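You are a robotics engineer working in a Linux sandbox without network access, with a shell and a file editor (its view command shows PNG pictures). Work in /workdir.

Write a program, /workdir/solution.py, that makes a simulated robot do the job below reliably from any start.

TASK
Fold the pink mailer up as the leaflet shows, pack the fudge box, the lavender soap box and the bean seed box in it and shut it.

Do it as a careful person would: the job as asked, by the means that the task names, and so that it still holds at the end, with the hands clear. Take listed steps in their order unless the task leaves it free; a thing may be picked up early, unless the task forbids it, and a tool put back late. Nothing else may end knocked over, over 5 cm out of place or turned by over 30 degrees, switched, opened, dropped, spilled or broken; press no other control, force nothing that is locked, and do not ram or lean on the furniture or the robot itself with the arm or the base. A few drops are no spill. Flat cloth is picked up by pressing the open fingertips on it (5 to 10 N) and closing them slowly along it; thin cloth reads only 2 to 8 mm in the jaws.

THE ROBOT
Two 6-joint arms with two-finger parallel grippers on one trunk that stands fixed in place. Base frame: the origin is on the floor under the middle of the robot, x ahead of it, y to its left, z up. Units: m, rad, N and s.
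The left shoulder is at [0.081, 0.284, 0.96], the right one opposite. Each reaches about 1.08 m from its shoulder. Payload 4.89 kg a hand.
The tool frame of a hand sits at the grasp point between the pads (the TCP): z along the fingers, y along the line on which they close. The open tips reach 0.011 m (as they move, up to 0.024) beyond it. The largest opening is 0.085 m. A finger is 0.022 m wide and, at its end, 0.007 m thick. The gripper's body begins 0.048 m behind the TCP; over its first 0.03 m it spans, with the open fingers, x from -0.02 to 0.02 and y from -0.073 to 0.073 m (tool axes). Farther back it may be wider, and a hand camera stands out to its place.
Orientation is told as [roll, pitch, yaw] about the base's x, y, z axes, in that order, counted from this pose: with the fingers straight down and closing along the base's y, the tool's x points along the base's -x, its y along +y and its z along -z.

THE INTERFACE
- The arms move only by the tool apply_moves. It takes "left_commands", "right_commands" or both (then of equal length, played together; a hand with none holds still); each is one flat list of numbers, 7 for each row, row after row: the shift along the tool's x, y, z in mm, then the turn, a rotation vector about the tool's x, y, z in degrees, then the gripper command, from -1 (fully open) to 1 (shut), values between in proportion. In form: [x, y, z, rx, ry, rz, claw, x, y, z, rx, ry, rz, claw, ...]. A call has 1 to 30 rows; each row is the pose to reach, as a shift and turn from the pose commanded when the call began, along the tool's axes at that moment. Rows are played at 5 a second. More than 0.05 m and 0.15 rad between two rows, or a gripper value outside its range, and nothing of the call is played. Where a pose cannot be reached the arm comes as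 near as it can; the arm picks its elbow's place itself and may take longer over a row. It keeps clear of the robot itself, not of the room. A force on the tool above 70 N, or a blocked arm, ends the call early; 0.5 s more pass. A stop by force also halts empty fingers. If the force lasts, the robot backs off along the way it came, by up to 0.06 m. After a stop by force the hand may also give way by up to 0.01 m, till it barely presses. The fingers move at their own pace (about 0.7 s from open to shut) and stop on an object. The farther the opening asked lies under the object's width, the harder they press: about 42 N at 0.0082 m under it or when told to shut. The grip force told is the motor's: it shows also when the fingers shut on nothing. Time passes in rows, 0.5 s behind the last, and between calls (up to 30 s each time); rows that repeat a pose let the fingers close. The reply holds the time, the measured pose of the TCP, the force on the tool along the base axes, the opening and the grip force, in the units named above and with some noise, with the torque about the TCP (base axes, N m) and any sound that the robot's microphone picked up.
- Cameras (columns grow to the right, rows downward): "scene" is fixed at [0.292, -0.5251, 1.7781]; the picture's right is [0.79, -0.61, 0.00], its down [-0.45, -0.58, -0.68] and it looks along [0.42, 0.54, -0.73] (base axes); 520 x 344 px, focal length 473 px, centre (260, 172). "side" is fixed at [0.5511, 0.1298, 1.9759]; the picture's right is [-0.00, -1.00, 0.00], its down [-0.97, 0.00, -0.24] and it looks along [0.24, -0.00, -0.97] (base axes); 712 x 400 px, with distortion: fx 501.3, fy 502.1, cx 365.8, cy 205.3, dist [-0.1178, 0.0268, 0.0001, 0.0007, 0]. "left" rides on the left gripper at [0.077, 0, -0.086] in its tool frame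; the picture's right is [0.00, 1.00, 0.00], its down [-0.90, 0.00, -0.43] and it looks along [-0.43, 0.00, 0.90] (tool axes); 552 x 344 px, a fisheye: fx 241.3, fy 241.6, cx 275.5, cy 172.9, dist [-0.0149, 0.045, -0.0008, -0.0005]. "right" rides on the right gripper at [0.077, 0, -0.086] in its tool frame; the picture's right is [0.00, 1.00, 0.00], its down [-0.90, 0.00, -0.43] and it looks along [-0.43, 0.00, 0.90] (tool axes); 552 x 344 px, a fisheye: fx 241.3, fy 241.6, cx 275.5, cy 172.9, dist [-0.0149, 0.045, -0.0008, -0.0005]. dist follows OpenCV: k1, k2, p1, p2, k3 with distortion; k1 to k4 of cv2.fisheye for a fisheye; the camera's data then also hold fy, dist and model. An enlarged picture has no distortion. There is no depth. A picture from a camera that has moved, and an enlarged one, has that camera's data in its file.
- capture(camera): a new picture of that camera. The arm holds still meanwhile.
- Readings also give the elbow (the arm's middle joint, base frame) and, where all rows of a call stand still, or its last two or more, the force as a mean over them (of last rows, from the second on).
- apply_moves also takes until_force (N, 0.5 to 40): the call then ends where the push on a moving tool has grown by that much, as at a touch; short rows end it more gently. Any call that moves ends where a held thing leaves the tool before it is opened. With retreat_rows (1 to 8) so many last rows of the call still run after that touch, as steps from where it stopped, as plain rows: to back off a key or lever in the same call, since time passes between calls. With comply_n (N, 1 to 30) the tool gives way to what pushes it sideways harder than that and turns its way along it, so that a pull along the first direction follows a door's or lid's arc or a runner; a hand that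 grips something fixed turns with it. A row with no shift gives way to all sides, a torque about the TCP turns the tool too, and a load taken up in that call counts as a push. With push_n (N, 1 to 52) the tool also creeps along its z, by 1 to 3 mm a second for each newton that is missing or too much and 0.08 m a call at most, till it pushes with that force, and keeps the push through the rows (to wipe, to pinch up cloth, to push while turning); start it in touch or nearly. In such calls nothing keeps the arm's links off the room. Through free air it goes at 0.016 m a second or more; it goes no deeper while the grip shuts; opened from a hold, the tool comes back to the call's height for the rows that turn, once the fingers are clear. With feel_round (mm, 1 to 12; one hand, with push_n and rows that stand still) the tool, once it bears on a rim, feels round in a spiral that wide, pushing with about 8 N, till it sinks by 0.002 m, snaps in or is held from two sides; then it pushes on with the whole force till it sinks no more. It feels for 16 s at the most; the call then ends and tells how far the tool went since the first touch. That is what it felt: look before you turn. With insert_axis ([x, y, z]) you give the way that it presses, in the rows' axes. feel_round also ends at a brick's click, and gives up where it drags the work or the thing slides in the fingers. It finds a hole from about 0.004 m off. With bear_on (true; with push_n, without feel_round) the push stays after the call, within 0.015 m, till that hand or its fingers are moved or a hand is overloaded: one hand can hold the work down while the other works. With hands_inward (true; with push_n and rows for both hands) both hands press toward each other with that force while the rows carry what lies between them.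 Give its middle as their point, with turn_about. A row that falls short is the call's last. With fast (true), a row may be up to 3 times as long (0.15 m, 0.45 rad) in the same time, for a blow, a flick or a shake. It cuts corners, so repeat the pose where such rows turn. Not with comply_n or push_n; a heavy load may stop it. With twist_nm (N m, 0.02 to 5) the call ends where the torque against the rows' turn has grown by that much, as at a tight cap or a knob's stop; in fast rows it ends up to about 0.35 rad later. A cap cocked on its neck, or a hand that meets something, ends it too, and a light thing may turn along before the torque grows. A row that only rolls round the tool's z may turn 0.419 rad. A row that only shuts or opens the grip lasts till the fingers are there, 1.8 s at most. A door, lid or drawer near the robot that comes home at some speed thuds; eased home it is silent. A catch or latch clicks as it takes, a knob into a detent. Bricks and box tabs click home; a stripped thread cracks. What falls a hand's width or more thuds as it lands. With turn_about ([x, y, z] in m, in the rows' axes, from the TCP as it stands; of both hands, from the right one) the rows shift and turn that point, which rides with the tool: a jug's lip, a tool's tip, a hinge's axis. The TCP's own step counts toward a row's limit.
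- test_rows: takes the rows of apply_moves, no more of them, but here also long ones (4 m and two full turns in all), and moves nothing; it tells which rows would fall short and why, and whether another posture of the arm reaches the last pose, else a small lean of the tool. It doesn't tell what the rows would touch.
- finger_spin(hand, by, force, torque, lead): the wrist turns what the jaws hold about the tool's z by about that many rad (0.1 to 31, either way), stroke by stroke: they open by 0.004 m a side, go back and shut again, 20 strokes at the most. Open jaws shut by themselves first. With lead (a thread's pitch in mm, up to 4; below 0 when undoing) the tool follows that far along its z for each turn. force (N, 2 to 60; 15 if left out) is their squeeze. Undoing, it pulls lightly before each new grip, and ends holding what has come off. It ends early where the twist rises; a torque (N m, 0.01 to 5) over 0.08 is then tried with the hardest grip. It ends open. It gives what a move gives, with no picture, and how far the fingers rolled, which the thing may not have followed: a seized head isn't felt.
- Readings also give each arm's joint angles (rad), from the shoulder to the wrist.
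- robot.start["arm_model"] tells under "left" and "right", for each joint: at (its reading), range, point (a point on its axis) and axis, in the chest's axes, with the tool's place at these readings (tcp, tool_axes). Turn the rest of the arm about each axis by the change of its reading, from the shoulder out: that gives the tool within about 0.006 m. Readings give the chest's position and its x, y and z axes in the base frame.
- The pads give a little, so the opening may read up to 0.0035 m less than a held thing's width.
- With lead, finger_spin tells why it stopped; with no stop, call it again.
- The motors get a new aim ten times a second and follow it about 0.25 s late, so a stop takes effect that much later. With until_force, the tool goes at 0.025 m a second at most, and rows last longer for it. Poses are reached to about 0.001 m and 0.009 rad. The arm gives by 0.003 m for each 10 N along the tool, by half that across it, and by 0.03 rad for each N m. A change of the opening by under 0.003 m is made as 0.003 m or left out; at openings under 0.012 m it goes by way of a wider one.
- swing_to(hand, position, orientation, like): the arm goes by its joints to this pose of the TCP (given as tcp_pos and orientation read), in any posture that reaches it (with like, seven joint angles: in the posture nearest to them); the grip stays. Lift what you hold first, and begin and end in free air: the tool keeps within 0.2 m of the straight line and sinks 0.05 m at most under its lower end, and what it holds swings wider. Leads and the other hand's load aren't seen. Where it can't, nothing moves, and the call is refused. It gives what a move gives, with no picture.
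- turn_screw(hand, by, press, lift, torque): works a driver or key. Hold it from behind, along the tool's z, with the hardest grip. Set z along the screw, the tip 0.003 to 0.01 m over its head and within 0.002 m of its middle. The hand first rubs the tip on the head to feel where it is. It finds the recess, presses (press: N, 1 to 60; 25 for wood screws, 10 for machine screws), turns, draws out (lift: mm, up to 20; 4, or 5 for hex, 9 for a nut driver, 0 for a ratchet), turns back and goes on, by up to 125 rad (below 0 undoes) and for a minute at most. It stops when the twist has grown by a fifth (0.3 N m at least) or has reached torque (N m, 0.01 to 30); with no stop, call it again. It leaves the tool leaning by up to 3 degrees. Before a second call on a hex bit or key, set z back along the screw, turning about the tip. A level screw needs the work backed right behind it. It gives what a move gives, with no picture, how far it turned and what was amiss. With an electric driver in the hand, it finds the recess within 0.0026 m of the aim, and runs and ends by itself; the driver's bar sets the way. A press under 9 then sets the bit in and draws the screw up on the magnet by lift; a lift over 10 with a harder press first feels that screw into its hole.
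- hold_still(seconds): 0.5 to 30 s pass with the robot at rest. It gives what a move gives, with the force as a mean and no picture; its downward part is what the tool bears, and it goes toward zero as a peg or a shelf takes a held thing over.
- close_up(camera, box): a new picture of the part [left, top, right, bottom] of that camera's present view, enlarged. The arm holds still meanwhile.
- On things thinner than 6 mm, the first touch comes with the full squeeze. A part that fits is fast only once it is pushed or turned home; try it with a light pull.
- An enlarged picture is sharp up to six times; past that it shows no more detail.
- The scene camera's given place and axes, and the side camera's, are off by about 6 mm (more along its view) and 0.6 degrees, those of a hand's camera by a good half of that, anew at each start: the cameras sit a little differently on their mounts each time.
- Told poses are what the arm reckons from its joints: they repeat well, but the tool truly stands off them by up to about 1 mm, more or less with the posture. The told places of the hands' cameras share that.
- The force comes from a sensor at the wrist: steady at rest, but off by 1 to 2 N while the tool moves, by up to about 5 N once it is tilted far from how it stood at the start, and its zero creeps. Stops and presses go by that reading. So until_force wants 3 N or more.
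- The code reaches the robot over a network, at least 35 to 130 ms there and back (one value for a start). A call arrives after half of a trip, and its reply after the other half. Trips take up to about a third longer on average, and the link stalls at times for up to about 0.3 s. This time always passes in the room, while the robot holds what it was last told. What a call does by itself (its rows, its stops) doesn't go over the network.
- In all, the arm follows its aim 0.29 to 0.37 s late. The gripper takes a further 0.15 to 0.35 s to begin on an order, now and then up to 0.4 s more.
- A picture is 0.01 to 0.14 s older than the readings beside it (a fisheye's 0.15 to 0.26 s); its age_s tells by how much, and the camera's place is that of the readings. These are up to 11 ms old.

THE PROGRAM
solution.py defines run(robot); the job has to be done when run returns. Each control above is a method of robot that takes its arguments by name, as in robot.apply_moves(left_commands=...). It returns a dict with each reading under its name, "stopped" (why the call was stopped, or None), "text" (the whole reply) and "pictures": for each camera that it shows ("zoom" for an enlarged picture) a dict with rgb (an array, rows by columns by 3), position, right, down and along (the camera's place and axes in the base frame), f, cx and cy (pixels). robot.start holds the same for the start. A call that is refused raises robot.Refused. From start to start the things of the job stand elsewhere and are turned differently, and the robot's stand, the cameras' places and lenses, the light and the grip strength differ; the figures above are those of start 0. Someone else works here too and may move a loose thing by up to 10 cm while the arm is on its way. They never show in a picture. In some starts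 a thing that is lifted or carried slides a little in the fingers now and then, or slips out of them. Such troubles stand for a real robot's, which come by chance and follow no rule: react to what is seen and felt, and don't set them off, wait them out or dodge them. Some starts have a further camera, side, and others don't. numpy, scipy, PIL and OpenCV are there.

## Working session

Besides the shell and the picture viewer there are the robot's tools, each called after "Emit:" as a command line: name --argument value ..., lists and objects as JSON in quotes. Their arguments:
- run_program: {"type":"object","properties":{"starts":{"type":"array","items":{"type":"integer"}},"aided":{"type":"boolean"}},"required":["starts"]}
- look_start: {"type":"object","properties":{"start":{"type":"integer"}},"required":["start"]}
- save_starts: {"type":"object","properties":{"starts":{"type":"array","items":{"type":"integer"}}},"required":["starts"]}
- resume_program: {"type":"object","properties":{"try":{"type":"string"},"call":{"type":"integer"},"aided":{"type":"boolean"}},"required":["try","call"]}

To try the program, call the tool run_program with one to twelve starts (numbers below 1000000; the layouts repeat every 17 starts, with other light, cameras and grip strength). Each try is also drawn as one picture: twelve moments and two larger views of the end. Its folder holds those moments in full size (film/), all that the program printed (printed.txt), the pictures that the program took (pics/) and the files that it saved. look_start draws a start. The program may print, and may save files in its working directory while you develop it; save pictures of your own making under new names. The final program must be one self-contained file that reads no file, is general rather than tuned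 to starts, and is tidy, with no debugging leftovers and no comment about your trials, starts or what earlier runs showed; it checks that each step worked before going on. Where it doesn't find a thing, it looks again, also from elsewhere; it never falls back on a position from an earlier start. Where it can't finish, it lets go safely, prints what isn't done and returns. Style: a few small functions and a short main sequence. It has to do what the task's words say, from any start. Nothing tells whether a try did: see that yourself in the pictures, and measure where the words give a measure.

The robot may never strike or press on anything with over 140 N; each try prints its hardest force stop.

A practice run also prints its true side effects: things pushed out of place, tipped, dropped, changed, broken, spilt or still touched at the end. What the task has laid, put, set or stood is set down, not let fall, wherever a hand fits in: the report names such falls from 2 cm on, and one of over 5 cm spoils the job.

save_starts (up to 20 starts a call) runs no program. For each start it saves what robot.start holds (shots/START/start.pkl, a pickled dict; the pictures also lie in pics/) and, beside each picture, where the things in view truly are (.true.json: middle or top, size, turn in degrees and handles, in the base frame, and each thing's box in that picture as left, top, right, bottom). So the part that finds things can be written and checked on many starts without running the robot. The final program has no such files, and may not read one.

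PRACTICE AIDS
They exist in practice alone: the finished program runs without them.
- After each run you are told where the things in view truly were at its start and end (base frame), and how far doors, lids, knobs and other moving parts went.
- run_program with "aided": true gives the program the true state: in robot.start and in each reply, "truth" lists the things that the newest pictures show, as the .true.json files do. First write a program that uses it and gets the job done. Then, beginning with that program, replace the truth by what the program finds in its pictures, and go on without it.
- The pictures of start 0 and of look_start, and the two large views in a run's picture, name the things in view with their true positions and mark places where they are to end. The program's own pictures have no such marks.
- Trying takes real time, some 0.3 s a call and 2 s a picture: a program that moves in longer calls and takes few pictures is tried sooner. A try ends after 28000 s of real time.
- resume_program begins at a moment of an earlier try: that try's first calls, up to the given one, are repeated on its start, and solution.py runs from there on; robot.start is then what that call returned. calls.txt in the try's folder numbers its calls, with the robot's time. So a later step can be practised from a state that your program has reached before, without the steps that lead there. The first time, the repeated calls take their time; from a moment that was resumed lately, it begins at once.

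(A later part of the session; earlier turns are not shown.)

```bash
cd /workdir/dev; cat sim.py; cat cam.py; ./last
```

```text
"""my own rough replica of the blank and the grippers, for designing motions"""
import warnings; warnings.simplefilter('ignore')
import numpy as np, mujoco, pickle, cv2
from scipy.spatial import ConvexHull
from scipy.spatial.transform import Rotation as Rot
DOWN=np.diag([-1.,1,-1]); TH=1.4
def rect(u0,u1,v0,v1): return [(u0,v0),(u1,v0),(u1,v1),(u0,v1)]
def mir(P,su=1,sv=1): return [(a*su,b*sv) for a,b in P]
EAR=[(97.2,114.1),(119.7,112),(143.7,98.3),(143.7,60.5),(140,57),(97.2,57)]
WING=[(86.8,213.3),(139.7,194.7),(139.7,163),(114.3,132.3),(102,123.3),(86.8,118.7)]
# name: parent, hinge point, axis, crease length, polygons
PAN={'base':(None,(0,0),None,0,[rect(-88.7,88.7,-54,54)]+[mir(p,s) for s in(1,-1) for p in (rect(93.3,98.3,-54,54),rect(88.7,93.3,-17,17),rect(88.7,93.3,39.3,54),rect(88.7,93.3,-54,-39.3))]),
 'front wall':('base',(0,-54),(-1,0),190,[rect(-94.8,94.8,-116.3,-54)]),
 'back wall':('base',(0,54),(1,0),190,[rect(-94.8,94.8,54,117)]),
 'lid':('back wall',(0,117),(1,0),174,[rect(-86.8,86.8,117,221.5)]),
 'tuck':('lid',(0,221.5),(1,0),164,[[(-82,221.5),(82,221.5),(82,255),(76,270),(60,277),(-60,277),(-76,270),(-82,255)]])}
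for s,n in((1,'right'),(-1,'left')):
    PAN[n+' front ear']=('front wall',(94.8*s,-85),(0,-s),57,[mir(EAR,s,-1)])
    PAN[n+' back ear']=('back wall',(94.8*s,85),(0,-s),57,[mir(EAR,s)])
    PAN[n+' lid wing']=('lid',(86.8*s,165),(0,-s),95,[mir(WING,s)])
    PAN[n+' outer wall']=('base',(98.3*s,0),(0,-s),108,[mir(rect(98.3,161.2,-55,55),s)])
    PAN[n+' wall top']=(n+' outer wall',(161.2*s,0),(0,-s),102,[mir(rect(161.2,168.2,-51,51),s)])
    PAN[n+' inner wall']=(n+' wall top',(168.2*s,0),(0,-s),102,[mir([(168.2,-51),(227.8,-48.2),(227.8,48.2),(168.2,51)],s)]+[mir(rect(226,230.5,18.5,38),s,t) for t in(1,-1)])
def prism(P,z0,z1): return np.array([(a,b,z) for a,b in P for z in(z0,z1)],float)
def boxv(x0,x1,y0,y1,z0,z1): return prism(rect(x0,x1,y0,y1),z0,z1)
def slab(P,hx): return np.array([(x,a,b) for a,b in P for x in(-hx,hx)],float)
def stadium(a,b,r): return [(p[0]+r*np.cos(t),p[1]+r*np.sin(t)) for p in(a,b) for t in np.arange(8)*np.pi/4]
def cyl(r,z0,z1): return prism([(r*np.cos(t),r*np.sin(t)) for t in np.arange(12)*np.pi/6],z0,z1)
def f(v): return ' '.join('%.6g'%x for x in np.ravel(v))
def bodygap(W,h):
    a=np.hypot(np.maximum(W[:,0]-0.16,0),np.maximum(W[:,2]-0.83,0))-0.062
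    b=np.hypot(np.hypot(W[:,0]-0.06,abs(W[:,1])-0.42),np.maximum(W[:,2]-1.02,0))-0.145
    return min(a.min(),b.min())
class Refused(Exception): pass
def opening(q): return 2*(13.2+37*np.cos(q)-44*np.sin(q)-7.5)
QS=np.linspace(-0.02,0.95,200); QSHUT=np.interp(0,-opening(QS),QS)
class Sim:
    Refused=Refused
    def __init__(s,centre,yaw,edge,start=10,mu=0.5,items=(),ty=1.6e-3,pad=None):
        s.ty=ty; s.meshes=[]; s.info={}
        st=pickle.load(open(f'/workdir/shots/{start}/start.pkl','rb')); s.arm=st['arm_model']; s.chest=np.array(st['chest position'])
        s.q={h:np.array(s.arm[h]['at']) for h in('left','right')}
        def geom(V,col,name,extra=''):
            V=np.array(V)/1000; n=f'{name}#{len(s.info)}'; s.info[n]=(V,col); lo,hi=V.min(0),V.max(0)
            if len(V)==8 and ((abs(V-lo)<1e-9)|(abs(V-hi)<1e-9)).all(): return f'<geom name="{n}" type="box" pos="{f((lo+hi)/2)}" size="{f((hi-lo)/2)}" {extra}/>'
            s.meshes.append(f'<mesh name="{n}" vertex="{f(V)}"/>')
            return f'<geom name="{n}" type="mesh" mesh="{n}" {extra}/>'
        def panel(n):
            par,p,ax,L,polys=PAN[n]; pp=PAN[par][1] if par else (0,0)
            x=f'<body name="{n}" pos="{f(np.r_[np.subtract(p,pp),0]/1000)}"><joint name="{n}" axis="{ax[0]} {ax[1]} 0" damping="{L*4e-5}" armature="2e-5"/>' if par else f'<body name="base" pos="{centre[0]/1000} {centre[1]/1000} 0.7414" euler="0 0 {yaw}"><freejoint/>'
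            col=(200,170,240) if 'ear' not in n and 'wing' not in n else (150,150,250)
            if 'inner' in n or n=='tuck': col=(230,150,210)
            for i,P in enumerate(polys): x+=geom(prism([np.subtract(q,p) for q in P],-TH,TH),col,n,f'density="160" contype="1" conaffinity="{9 if i==0 and "top" not in n else 1}"')
            return x+''.join(panel(c) for c in PAN if PAN[c][0]==n)+'</body>'
        eq='';act=''
        def hand(h):
            nonlocal eq,act
            ct=2 if h=='left' else 4
            G=f'contype="{ct}" conaffinity="{7-ct}" priority="1" friction="{pad or mu}" density="1500"'; c=(90,90,90) if h=='left' else (120,90,60); o=np.array([0,0,40.])
            x=f'<body name="{h}" gravcomp="1">'+''.join(f'<joint name="{h}{a}" type="slide" axis="{f(np.eye(3)[i])}" stiffness="2600" damping="160" armature="1"/>' for i,a in enumerate('xyz'))+f'<joint name="{h}r" type="ball" stiffness="33" damping="2" armature="0.01"/>'
            for V,n in((slab([(-15,-48),(15,-48),(42,-80),(42,-103),(-42,-103),(-42,-80)],19),'palm'),(cyl(39,-260,-103),'wrist'),(boxv(65,97,-14,14,-116,-84),'camera'),(np.r_[boxv(38,40,-5,5,-128,-116),boxv(68,70,-5,5,-112,-100)],'stalk'),(boxv(-58,-25,-20,20,-120,-83),'backbox')):
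                x+=geom(V+o,c,f'{h} {n}',G)
            for k,m in enumerate((1,-1)):
                M=np.array([1,m,1]); J=f'axis="{m} 0 0" armature="0.003" damping="0.1"'
                x+=f'<body gravcomp="1" pos="{f((np.array([0,30.6,-83.1])*M+o)/1000)}"><joint name="{h}o{k}" {J}/>'+geom(slab(stadium((31.5,-4.1),(37.6,43.5),7),13.5)*M,c,f'{h} coupler',G)+geom(slab(stadium((0,0),(31.5,-4.1),5),6)*M,c,f'{h} driver',G)+'</body>'
                x+=f'<body gravcomp="1" pos="{f((np.array([0,13.2,-77.1])*M+o)/1000)}"><joint name="{h}s{k}" {J}/>'+geom(slab(stadium((0,0),(37,44),6),19.5)*M,c,f'{h} link',G)
                x+=f'<body gravcomp="1" pos="{f(np.array([0,37,44])*M/1000)}"><joint name="{h}f{k}" {J}/>'
                x+=geom(boxv(-11,11,-7.5,-1,6.6,44.1)*M,(200,200,200),f'{h} pad',G)+geom(slab([(-2,4),(6,4),(6,38.4),(-2,39)],8)*M,c,f'{h} backing',G)+geom(slab(stadium((0,0),(18,-6.5),6),13)*M,c,f'{h} follower',G)+'</body></body>'
            for j,sg in(('o0',1),('o1',1),('s1',1),('f0',-1),('f1',-1)): eq+=f'<joint joint1="{h}{j}" joint2="{h}s0" polycoef="0 {sg} 0 0 0" solref="0.005 1" solimp="0.99 0.999 0.001"/>'
            act+=f'<position name="{h}" joint="{h}s0" kp="65" kv="1.5" forcerange="-4.8 4.8"/>'
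            return x+'</body>'
        its=''.join(f'<body name="{n}" pos="{p[0]/1000} {p[1]/1000} 0.749" euler="0 0 {p[2]}"><freejoint/>'+geom(boxv(-a/2,a/2,-b/2,b/2,-9,9),(60,220,220),n,'density="700" contype="1" conaffinity="9"')+'</body>' for n,(a,b),p in items)
        body=geom(boxv(edge,edge+750,-650,650,715,740),(150,160,150),'table','contype="8" conaffinity="6"')+panel('base')+hand('left')+hand('right')+its
        xml=f'<mujoco><option timestep="0.002" iterations="20" tolerance="1e-6" integrator="implicitfast" cone="elliptic" impratio="10"/><default><geom friction="{mu}" solref="0.005 1" solimp="0.99 0.999 0.001"/></default><asset>{"".join(s.meshes)}</asset><worldbody>{body}</worldbody><equality>{eq}</equality><actuator>{act}</actuator></mujoco>'
        s.m=m=mujoco.MjModel.from_xml_string(xml); s.d=d=mujoco.MjData(m); s.items=items
        s.hn=[n for n in PAN if n!='base']; s.hj=np.array([m.joint(n).id for n in s.hn]); s.ha=m.jnt_qposadr[s.hj]
        s.Ty=np.array([PAN[n][3] for n in s.hn])*ty; s.rest=np.zeros(len(s.hn)); s.top=np.zeros(len(s.hn)); s.relax=np.zeros(len(s.hn))
        s.cmd={};s.aim={};s.g={};s.ga={}; s.adr={h:m.jnt_qposadr[m.joint(h+'x').id] for h in('left','right')}
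        for h in('left','right'):
            s.cmd[h]=(np.array(st[h+'_tcp_pos']),Rot.from_euler('xyz',st[h+'_orientation']).as_matrix()@DOWN); s.g[h]=-1; s.ga[h]=0.
            s.aim[h]=s.pq(*s.cmd[h]); d.qpos[s.adr[h]:s.adr[h]+7]=s.aim[h]
        s.faces={}; s.shots=[]; s.touch={}; s.warn=set(); s.body={}; s.gname=[m.geom(i).name.split('#')[0] for i in range(m.ngeom)]
        s.play({h:[s.aim[h]] for h in s.aim},{h:[-1] for h in s.aim},0.1); s.start=s.reply()
    def save(s): return pickle.dumps((s.d.time,s.d.qpos.copy(),s.d.qvel.copy(),s.rest,s.top,s.relax,s.cmd,s.aim,s.g,s.ga,s.q))
    def load(s,b):
        s.d.time,s.d.qpos[:],s.d.qvel[:],s.rest,s.top,s.relax,s.cmd,s.aim,s.g,s.ga,s.q=pickle.loads(b); s.tick(); s.start=s.reply()
    def pq(s,p,R):
        q=Rot.from_matrix(R).as_quat(); return np.r_[p-R[:,2]*0.04,q[3],q[:3]]
    def tick(s,fast=1):
        m,d=s.m,s.d; th=np.degrees(d.qpos[s.ha]); s.top=np.maximum(s.top,abs(th))
        back=np.maximum(13,5+0.45*s.top); e=th-s.rest; fwd=e*np.where(s.rest<0,-1,1)>0
        s.relax+=(np.where(fwd&(abs(e)>0.8*back*(1-s.relax)),0.18,s.relax)-s.relax)*0.01*fast/6
        lim=np.where(fwd,back*(1-s.relax),15); s.rest=th-np.clip(e,-lim,lim)
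        m.jnt_stiffness[s.hj]=s.Ty/np.radians(back); m.qpos_spring[s.ha]=np.radians(s.rest)
        for i,h in enumerate(('left','right')):
            m.qpos_spring[s.adr[h]:s.adr[h]+7]=s.aim[h]
            w=85*(1-s.g[h])/2 if s.g[h]<0.99 else -9; t=np.interp(-w,-opening(QS),QS); s.ga[h]+=np.clip(t-s.ga[h],-0.012,0.012); d.ctrl[i]=s.ga[h]
        mujoco.mj_step(m,d,5)
    def force(s,h):
        m,d=s.m,s.d; F=np.zeros(3); w=np.zeros(6)
        for i in range(d.ncon):
            c=d.contact[i]; a,b=s.gname[c.geom1],s.gname[c.geom2]
            sg=[n.split()[0]==h and n not in PAN for n in(a,b)]
            if sg[0]!=sg[1]:
                mujoco.mj_contactForce(m,d,i,w); F+=(1 if sg[1] else -1)*(c.frame.reshape(3,3).T@w[:3])
        return F
    def contacts(s):
        m,d=s.m,s.d; w=np.zeros(6); out={}
        for i in range(d.ncon):
            c=d.contact[i]; k=tuple(sorted((s.gname[c.geom1],s.gname[c.geom2]))); mujoco.mj_contactForce(m,d,i,w); out[k]=out.get(k,0)+w[0]
        return out
    def play(s,P,G,tail=0.5,dur=None,until=None):
        hs=list(P); n=len(P[hs[0]]); prev={h:s.pq(*s.cmd[h]) for h in hs}; F0={h:s.force(h) for h in hs}
        for k in range(n+1):
            N=int((dur[k] if dur else 0.2)*100) if k<n else int(tail*100); kk=min(k,n-1)
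            for h in hs:
                s.g[h]=G[h][kk]
                if P[h][kk][3:]@prev[h][3:]<0: P[h][kk][3:]*=-1
                if s.aim[h][3:]@prev[h][3:]<0: s.aim[h][3:]*=-1
            for j in range(N):
                for h in hs:
                    t=prev[h]+(P[h][kk]-prev[h])*(j+1)/N; a=s.aim[h]+(t-s.aim[h])*0.09; a[3:]/=np.linalg.norm(a[3:]); s.aim[h]=a
                s.tick()
                if j%5==4:
                    for c,v in s.contacts().items(): s.touch[c]=max(s.touch.get(c,0),v)
                    for h in hs:
                        F=s.force(h)
                        if np.linalg.norm(F)>70 or (until and np.linalg.norm(F-F0[h])>until):
                            for x in hs:
                                s.cmd[x]=s.pose(x); s.aim[x]=s.pq(*s.cmd[x])
                            for _ in range(50): s.tick()
                            return f"stopped in row {kk+1} ({h} hand): force"
            prev={h:P[h][kk] for h in hs}
    def pose(s,h):
        b=s.d.body(h); R=b.xmat.reshape(3,3).copy(); return b.xpos+R[:,2]*0.04,R
    def fk(s,h,q):
        A=s.arm[h]; R=np.eye(3); t=np.zeros(3); pts=[];axs=[]
        for i in(0,1,3,4,5,6):
            a,p=np.array(A['axis'][i]),np.array(A['point'][i]); pts.append(R@p+t+s.chest); axs.append(R@a)
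            Q=cv2.Rodrigues(a*(q[i]-A['at'][i]))[0]; t=t+R@(p-Q@p); R=R@Q
        return R@A['tcp']+t+s.chest,R@np.array(A['tool_axes']).T,np.array(pts),np.array(axs)
    def ik(s,h,p,R):
        q=s.q[h].copy(); I=[0,1,3,4,5,6]
        for it in range(30):
            p0,R0,pts,ax=s.fk(h,q); e=np.r_[p-p0,cv2.Rodrigues(R@R0.T)[0].ravel()]
            if abs(e).max()<2e-4: break
            J=np.r_[np.cross(ax,p0-pts).T,ax.T]; dq=np.linalg.solve(J.T@J+1e-5*np.eye(6),J.T@e); q[I]+=dq*min(1,0.3/abs(dq).max())
        else: s.warn.add(f'{h} unreachable')
        if abs(q-s.q[h]).max()>0.6: s.warn.add(f'{h} joint jump')
        s.q[h]=q; r=np.array(s.arm[h]['range'])
        for i in I:
            if not r[i,0]+0.05<q[i]<r[i,1]-0.05: s.warn.add(f'{h} joint{i} limit')
        W=pts[3:5]; gap=bodygap(W,h)
        if gap<0.012: s.body[h]=min(s.body.get(h,1),gap)
        if abs(np.sin(q[5]))<0.2: s.warn.add(f'{h} wrist singular')
    def links(s,h):
        p,R,P,A=s.fk(h,s.q[h]); e=P[2]-A[2]*((P[2]-P[4])@A[2]); w=P[3]
        sh=P[1]+A[1]*((P[2]-P[1])@A[1]); el=P[2]+A[2]*((P[4]-P[2])@A[2])*1.0; w1=P[3]+A[3]*((P[4]-P[3])@A[3])*0
        return [(sh,P[2],0.055),(P[2],el,0.058),(el,P[4],0.04),(P[4],P[3],0.042),(P[4],P[5],0.042),(P[5],p-R[:,2]*0.11,0.04)]
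    def apply_moves(s,left_commands=None,right_commands=None,until_force=None,**kw):
        P={};G={};end={};dur=None;Q={}
        for h,c in(('left',left_commands),('right',right_commands)):
            if c is None: continue
            c=np.reshape(c,(-1,7)); p0,R0=s.cmd[h]; P[h]=[];G[h]=c[:,6]; last=(p0,R0)
            assert len(c)<=30 and abs(c[:,6]).max()<=1.000001
            dur=dur or [0.2]*len(c)
            for k,r in enumerate(c):
                p,R=p0+R0@r[:3]/1000,R0@Rot.from_rotvec(np.radians(r[3:6])).as_matrix(); P[h].append(s.pq(p,R)); s.ik(h,p,R); Q.setdefault(h,[]).append(s.q[h])
                dp=np.linalg.norm(p-last[0]); da=Rot.from_matrix(last[1].T@R).magnitude(); assert dp<0.0501 and da<0.42,(dp,da)
                if until_force: dur[k]=max(dur[k],dp/0.025)
                if dp<1e-6 and da<1e-6 and abs(r[6]-(c[k-1,6] if k else s.g[h]))>0.05: dur[k]=max(dur[k],0.7)
                last=(p,R)
            end[h]=last
        for k in range(len(dur)):
            Ls=[]
            for h in('left','right'):
                p,R,Pt,A=s.fk(h,Q[h][k] if h in Q else s.q[h]); z=R[:,2]
                segs=[(Pt[2],Pt[3],0.05),(Pt[3]+(Pt[3]-Pt[4])*0.1,Pt[4],0.045),(Pt[4],p-z*0.242,0.045),(p-z*0.27,p-z*0.11,0.041),(p-z*0.1+R[:,0]*0.08,p-z*0.1-R[:,0]*0.04,0.022),(p-z*.08+R[:,1]*0.05,p-z*.08-R[:,1]*0.05,0.02)]
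                Ls.append(np.array([np.r_[a+(b-a)*t,r] for a,b,r in segs for t in np.linspace(0,1,12)]))
            gap=(np.linalg.norm(Ls[0][:,None,:3]-Ls[1][None,:,:3],axis=2)-Ls[0][:,None,3]-Ls[1][None,:,3]).min()
            if gap<0.012: s.body['arms']=min(s.body.get('arms',1),gap)
        stop=s.play(P,G,dur=dur,until=until_force)
        if not stop: s.cmd.update(end)
        return s.reply(stop)
    def hold_still(s,seconds):
        for _ in range(50): s.tick(seconds*2)
        s.d.time+=seconds-0.5
        return s.reply()
    def reply(s,stop=None):
        d=s.d; r={'stopped':stop,'time':d.time,'text':'','pictures':{}}
        for h in('left','right'):
            p,R=s.pose(h); r[h+'_tcp_pos']=p; r[h+'_orientation']=Rot.from_matrix(R@DOWN).as_euler('xyz'); r[h+'_contact_force']=s.force(h); r[h+'_torque']=np.zeros(3)
            r[h+'_opening']=max(0,opening(d.joint(h+'s0').qpos[0]))/1000; r[h+'_joint angles']=s.q[h]
        T=[]
        for n,b in [('pink mailer','base')]+[(i[0],i[0]) for i in s.items]:
            R=d.body(b).xmat.reshape(3,3); T.append({'name':n,'centre':d.body(b).xpos.copy(),'yaw':round(np.degrees(np.arctan2(R[1,0],R[0,0])),1),'tilt':int(np.degrees(np.arccos(min(1,R[2,2]))))})
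        r['truth']=T+[{'name':'pink mailer '+n,'moves':'turns','now':np.degrees(a)} for n,a in zip(s.hn,d.qpos[s.ha])]
        r['arm_model']=s.arm; r['chest position']=s.chest
        return r
    def report(s,thr=0.3):
        out=[f'{a}~{b}:{v:.0f}' for (a,b),v in s.touch.items() if v>thr and not('table' in(a,b) and (a in PAN or b in PAN))]
        out=[o.replace('left ','L').replace('right ','R').replace(' wall','W') for o in out]+sorted(s.warn)+[f'!!{h} GAP {v*1000:.0f}' for h,v in s.body.items()]; s.body={}; s.touch={}; s.warn=set(); return ' '.join(out)
    def render(s,look,az,el,half=0.2,W=480,H=360,arms=False):
        az,el=np.radians([az,el]); z=np.array([np.cos(az)*np.cos(el),np.sin(az)*np.cos(el),-np.sin(el)]); x=np.array([np.sin(az),-np.cos(az),0]); C=np.array([x,np.cross(z,x),z]); k=W/2/half
        img=np.full((H,W,3),255,np.uint8); zb=np.full((H,W),9.,'f4'); ids=np.zeros((H,W),int); n=0; solids=[]
        for name,(V,col) in s.info.items():
            b=s.d.body(s.m.geom(name).bodyid[0]); solids.append((name,V,col,b.xmat.reshape(3,3),b.xpos))
        if arms:
            for h in s.q:
                for i,(a,b,r) in enumerate(s.links(h)):
                    u=b-a; L=np.linalg.norm(u); Q=Rot.align_vectors([u],[[0,0,1]])[0].as_matrix(); solids.append((f'a{h}{i}',cyl(r,-r*.8,L+r*.8),(230,210,190),Q,a))
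        for name,V,col,R,t in solids:
            if name not in s.faces:
                hull=ConvexHull(V); E=np.unique(hull.equations.round(6),axis=0); s.faces[name]=[(e[:3],V[abs(V@e[:3]+e[3])<5e-6]) for e in E]
            for nrm,Pts in s.faces[name]:
                nn=C@R@nrm
                if nn[2]>-1e-3 or len(Pts)<3: continue
                Q=(Pts@R.T+t-look)@C.T; px=Q[:,:2]*k+[W/2,H/2]; x0,y0=np.maximum(px.min(0).astype(int),0); x1,y1=np.minimum(px.max(0).astype(int)+2,[W,H])
                if x1<=x0 or y1<=y0: continue
                mask=np.zeros((y1-y0,x1-x0),np.uint8); cv2.fillConvexPoly(mask,cv2.convexHull(((px-[x0,y0])*16).astype(np.int32)),1,shift=4)
                X,Y=np.meshgrid((np.arange(x0,x1)-W/2)/k,(np.arange(y0,y1)-H/2)/k); Z=np.clip((nn@Q[0]-nn[0]*X-nn[1]*Y)/nn[2],Q[:,2].min(),Q[:,2].max())
                ok=(mask>0)&(Z<zb[y0:y1,x0:x1]); n+=1; zb[y0:y1,x0:x1][ok]=Z[ok]; ids[y0:y1,x0:x1][ok]=n
                img[y0:y1,x0:x1][ok]=np.minimum(255,np.array(col)*(0.6+0.5*abs(nn@[0.35,0.5,0.8])))
        e=np.zeros((H,W),bool); e[1:]|=ids[1:]!=ids[:-1]; e[:,1:]|=ids[:,1:]!=ids[:,:-1]; img[e]=img[e]*0.55
        return img
    def shot(s,tag,views=((-35,30),),half=0.22,at=(0,0,0.06),arms=False):
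        for az,el in views:
            im=s.render(s.d.body('base').xpos+at,az,el,half,arms=arms); cv2.putText(im,tag,(4,16),0,0.5,(0,0,200),1); s.shots.append(im)
    def sheet(s,cols=4,path='/workdir/my/s.png'):
        if not s.shots: return
        I=s.shots+[np.zeros_like(s.shots[0])]*(-len(s.shots)%cols); cv2.imwrite(path,np.vstack([np.hstack(I[i:i+cols]) for i in range(0,len(I),cols)]))
import numpy as np, cv2
def project(c, P):
    q = np.asarray(P, float) - c["position"]; z = q @ c["along"]
    z = np.where(z > 1e-6, z, np.nan) if c.get("model") != "fisheye" else z
    a, b = q @ c["right"], q @ c["down"]
    if c.get("model") == "fisheye":
        r = np.hypot(a, b) + 1e-12; t = np.arctan2(r, z); k = c["dist"]
        td = t * (1 + k[0]*t**2 + k[1]*t**4 + k[2]*t**6 + k[3]*t**8)
        x, y = a / r * td, b / r * td
    else:
        x, y = a / z, b / z
        if c.get("model") == "radial":
            k1, k2, p1, p2, k3 = c["dist"]; r2 = x*x + y*y; g = 1 + k1*r2 + k2*r2**2 + k3*r2**3
            x, y = x*g + 2*p1*x*y + p2*(r2 + 2*x*x), y*g + p1*(r2 + 2*y*y) + 2*p2*x*y
    return np.stack([x * c["f"] + c["cx"], y * c.get("fy", c["f"]) + c["cy"]], -1)
def ortho(c, xs, ys, z):
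    X, Y = np.meshgrid(xs, ys, indexing="ij")
    uv = np.nan_to_num(project(c, np.stack([X, Y, np.full_like(X, z)], -1)), nan=-9).astype("f4")
    return cv2.remap(c["rgb"], uv[..., 0], uv[..., 1], cv2.INTER_LINEAR)
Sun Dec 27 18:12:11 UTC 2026
runs/025_start10
#1 open t=183/7 | r [94.5 -0.2 11.3] F[0.1 -0.2 0.1] op18.5 | box[0. 0. 1.] yaw-90.0 RIW=109.3 ROW=89.8 RWT=69.4 RFE=89.5 RBE=89.5 LBE=-10.2 LWT=0.9 LFE=-9.4
#2 off t=185/11 | r [94.8 -0.2 110.9] F[-0. -0.9 -0.6] op18.5 | box[0. 0. 1.] yaw-90.0 LBE=-10.2 LWT=0.9 LFE=-9.4 RWT=69.4 RIW=109.3 ROW=89.8 RBE=89.5 RFE=89.5
#4 top 56 t=188/19 | r [94.3 -0.1 67.7] e[-0.5 -0.1 11.5] F[1.5 -6.9 23.8] | box[0. 0. 1.] yaw-90.0 RWT=69.5 RIW=109.1 ROW=89.8 LBE=-10.2 RBE=89.5 LWT=0.9 RFE=89.5 LFE=-9.4
#5 top 50 t=189/22 | r [94.3 -0. 67.5] e[-0.5 0. 17.3] F[2.8 -10. 37. ] | box[0. 0. 1.] yaw-90.0 RWT=69.6 RIW=109.0 ROW=89.9 LBE=-10.2 RBE=89.5 RFE=89.5 LWT=0.9 LFE=-9.4
#6 top 45 t=190/25 | r [94.1 0.1 67.4] e[-0.7 0.1 22.2] F[4.1 -12.5 48.1] | box[0. 0. 1.] yaw-90.0 RWT=69.5 RIW=109.1 ROW=90.0 LBE=-10.2 RBE=89.5 RFE=89.5 LWT=0.9 LFE=-9.4
#7 top off t=192/29 | r [94.9 0.2 91.4] F[-0.2 -0.6 -0.8] | box[0. 0. 1.] yaw-90.0 RWT=69.4 LBE=-10.2 LWT=0.9 LFE=-9.4 RIW=109.1 ROW=89.8 RBE=89.5 RFE=89.5
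#8 around t=194/32 | r [94.6 -0.6 26.9] F[-0.7 0. -0.1] op21.8 | box[0. 0. 1.] yaw-90.0 RIW=109.1 RWT=69.4 ROW=89.8 RFE=89.5 RBE=89.5 LBE=-10.2 LWT=0.9 LFE=-9.4
 text: ['left_mean force: [-3.29, 1.29, 28.73]', 'right_mean force: [-1.27, -1.68, -0.08]']
#9 pinch t=196/37 | r [95. -0.2 27.1] F[1.5 -1.3 -0.4] op9.2 ff20 | box[0. 0. 1.] yaw-90.0 RWT=70.9 RIW=109.2 ROW=90.0 RFE=89.5 RBE=89.5 LBE=-10.2 LWT=0.9 LFE=-9.4
#10 down 20 t=198/41 | r [94.9 -0.1 27.1] e[-0.1 0. 6.6] F[2.6 -4.2 10.6] op9.2 ff21 | box[0. 0. 1.] yaw-90.0 RWT=70.9 RIW=109.2 ROW=90.1 RFE=89.6 RBE=89.6 LBE=-10.2 LWT=0.9 LFE=-9.3
#11 down 15 t=199/45 | r [95.1 0. 27. ] e[0.1 0.1 11.5] F[2.8 -4.3 21.1] op9.2 ff21 | box[0. 0. 1.] yaw-90.0 RWT=71.2 RIW=108.9 ROW=90.0 RFE=89.6 RBE=89.6 LBE=-10.2 LWT=0.9 LFE=-9.3
 text: ['heard: click, click']
#12 down 10 t=200/50 | r [94.8 0.1 25.8] e[-0.2 0.1 15.3] F[3.8 -8.1 30. ] op9.6 ff21 SOUND heard: click, click | box[0. 0. 1.] yaw-90.0 RIW=99.3 RWT=81.0 ROW=90.2 RFE=89.7 RBE=89.7 LBE=-10.2 LFE=-9.3 LWT=0.9
#13 open t=202/54 | r [94.9 -0.4 14. ] F[-0.1 -0.5 -0.1] op19.6 | box[0. 0. 1.] yaw-90.0 RIW=98.6 ROW=89.6 RWT=80.6 RFE=89.5 RBE=89.5 LBE=-10.2 LFE=-9.3 LWT=0.9
#14 off t=203/57 | r [94.1 0.1 114.3] e[-0.8 0.1 2. ] F[-0.3 -0.3 -1.2] op19.6 | box[0. 0. 1.] yaw-90.0 LBE=-10.2 LFE=-9.3 LWT=0.9 RWT=80.6 RIW=98.6 ROW=89.6 RFE=89.5 RBE=89.5ls: cannot access 'runs/025_start10/pics': No such file or directory
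```

```bash
cd /workdir; ls runs/025_start10 runs/025_start10/film; cat runs/025_start10/calls.txt | cut -c1-100 | tail -15; cat runs/025_start10/printed.txt | tail; ls my
```

```text
runs/025_start10:
calls.txt
film
film.png
log.txt
printed.txt
solution.py

runs/025_start10/film:
00_180s.png
01_180s.png
02_190s.png
03_190s.png
04_190s.png
05_190s.png
06_200s.png
07_200s.png
08_200s.png
09_200s.png
10_203s.png
11_203s.png
59 182.0 s apply_moves
60 183.2 s apply_moves
61 184.6 s apply_moves
62 186.2 s apply_moves
63 188.0 s apply_moves
64 189.2 s apply_moves
65 190.4 s apply_moves
66 192.5 s apply_moves
67 194.3 s apply_moves
68 196.3 s apply_moves
69 197.7 s apply_moves
70 199.1 s apply_moves
71 200.4 s apply_moves
72 201.6 s apply_moves
73 203.0 s apply_moves
blank.png
grip.png
leaf.png
m.png
ortho0.png
ov_a.png
ov_b.png
ov_c.png
s.png
```

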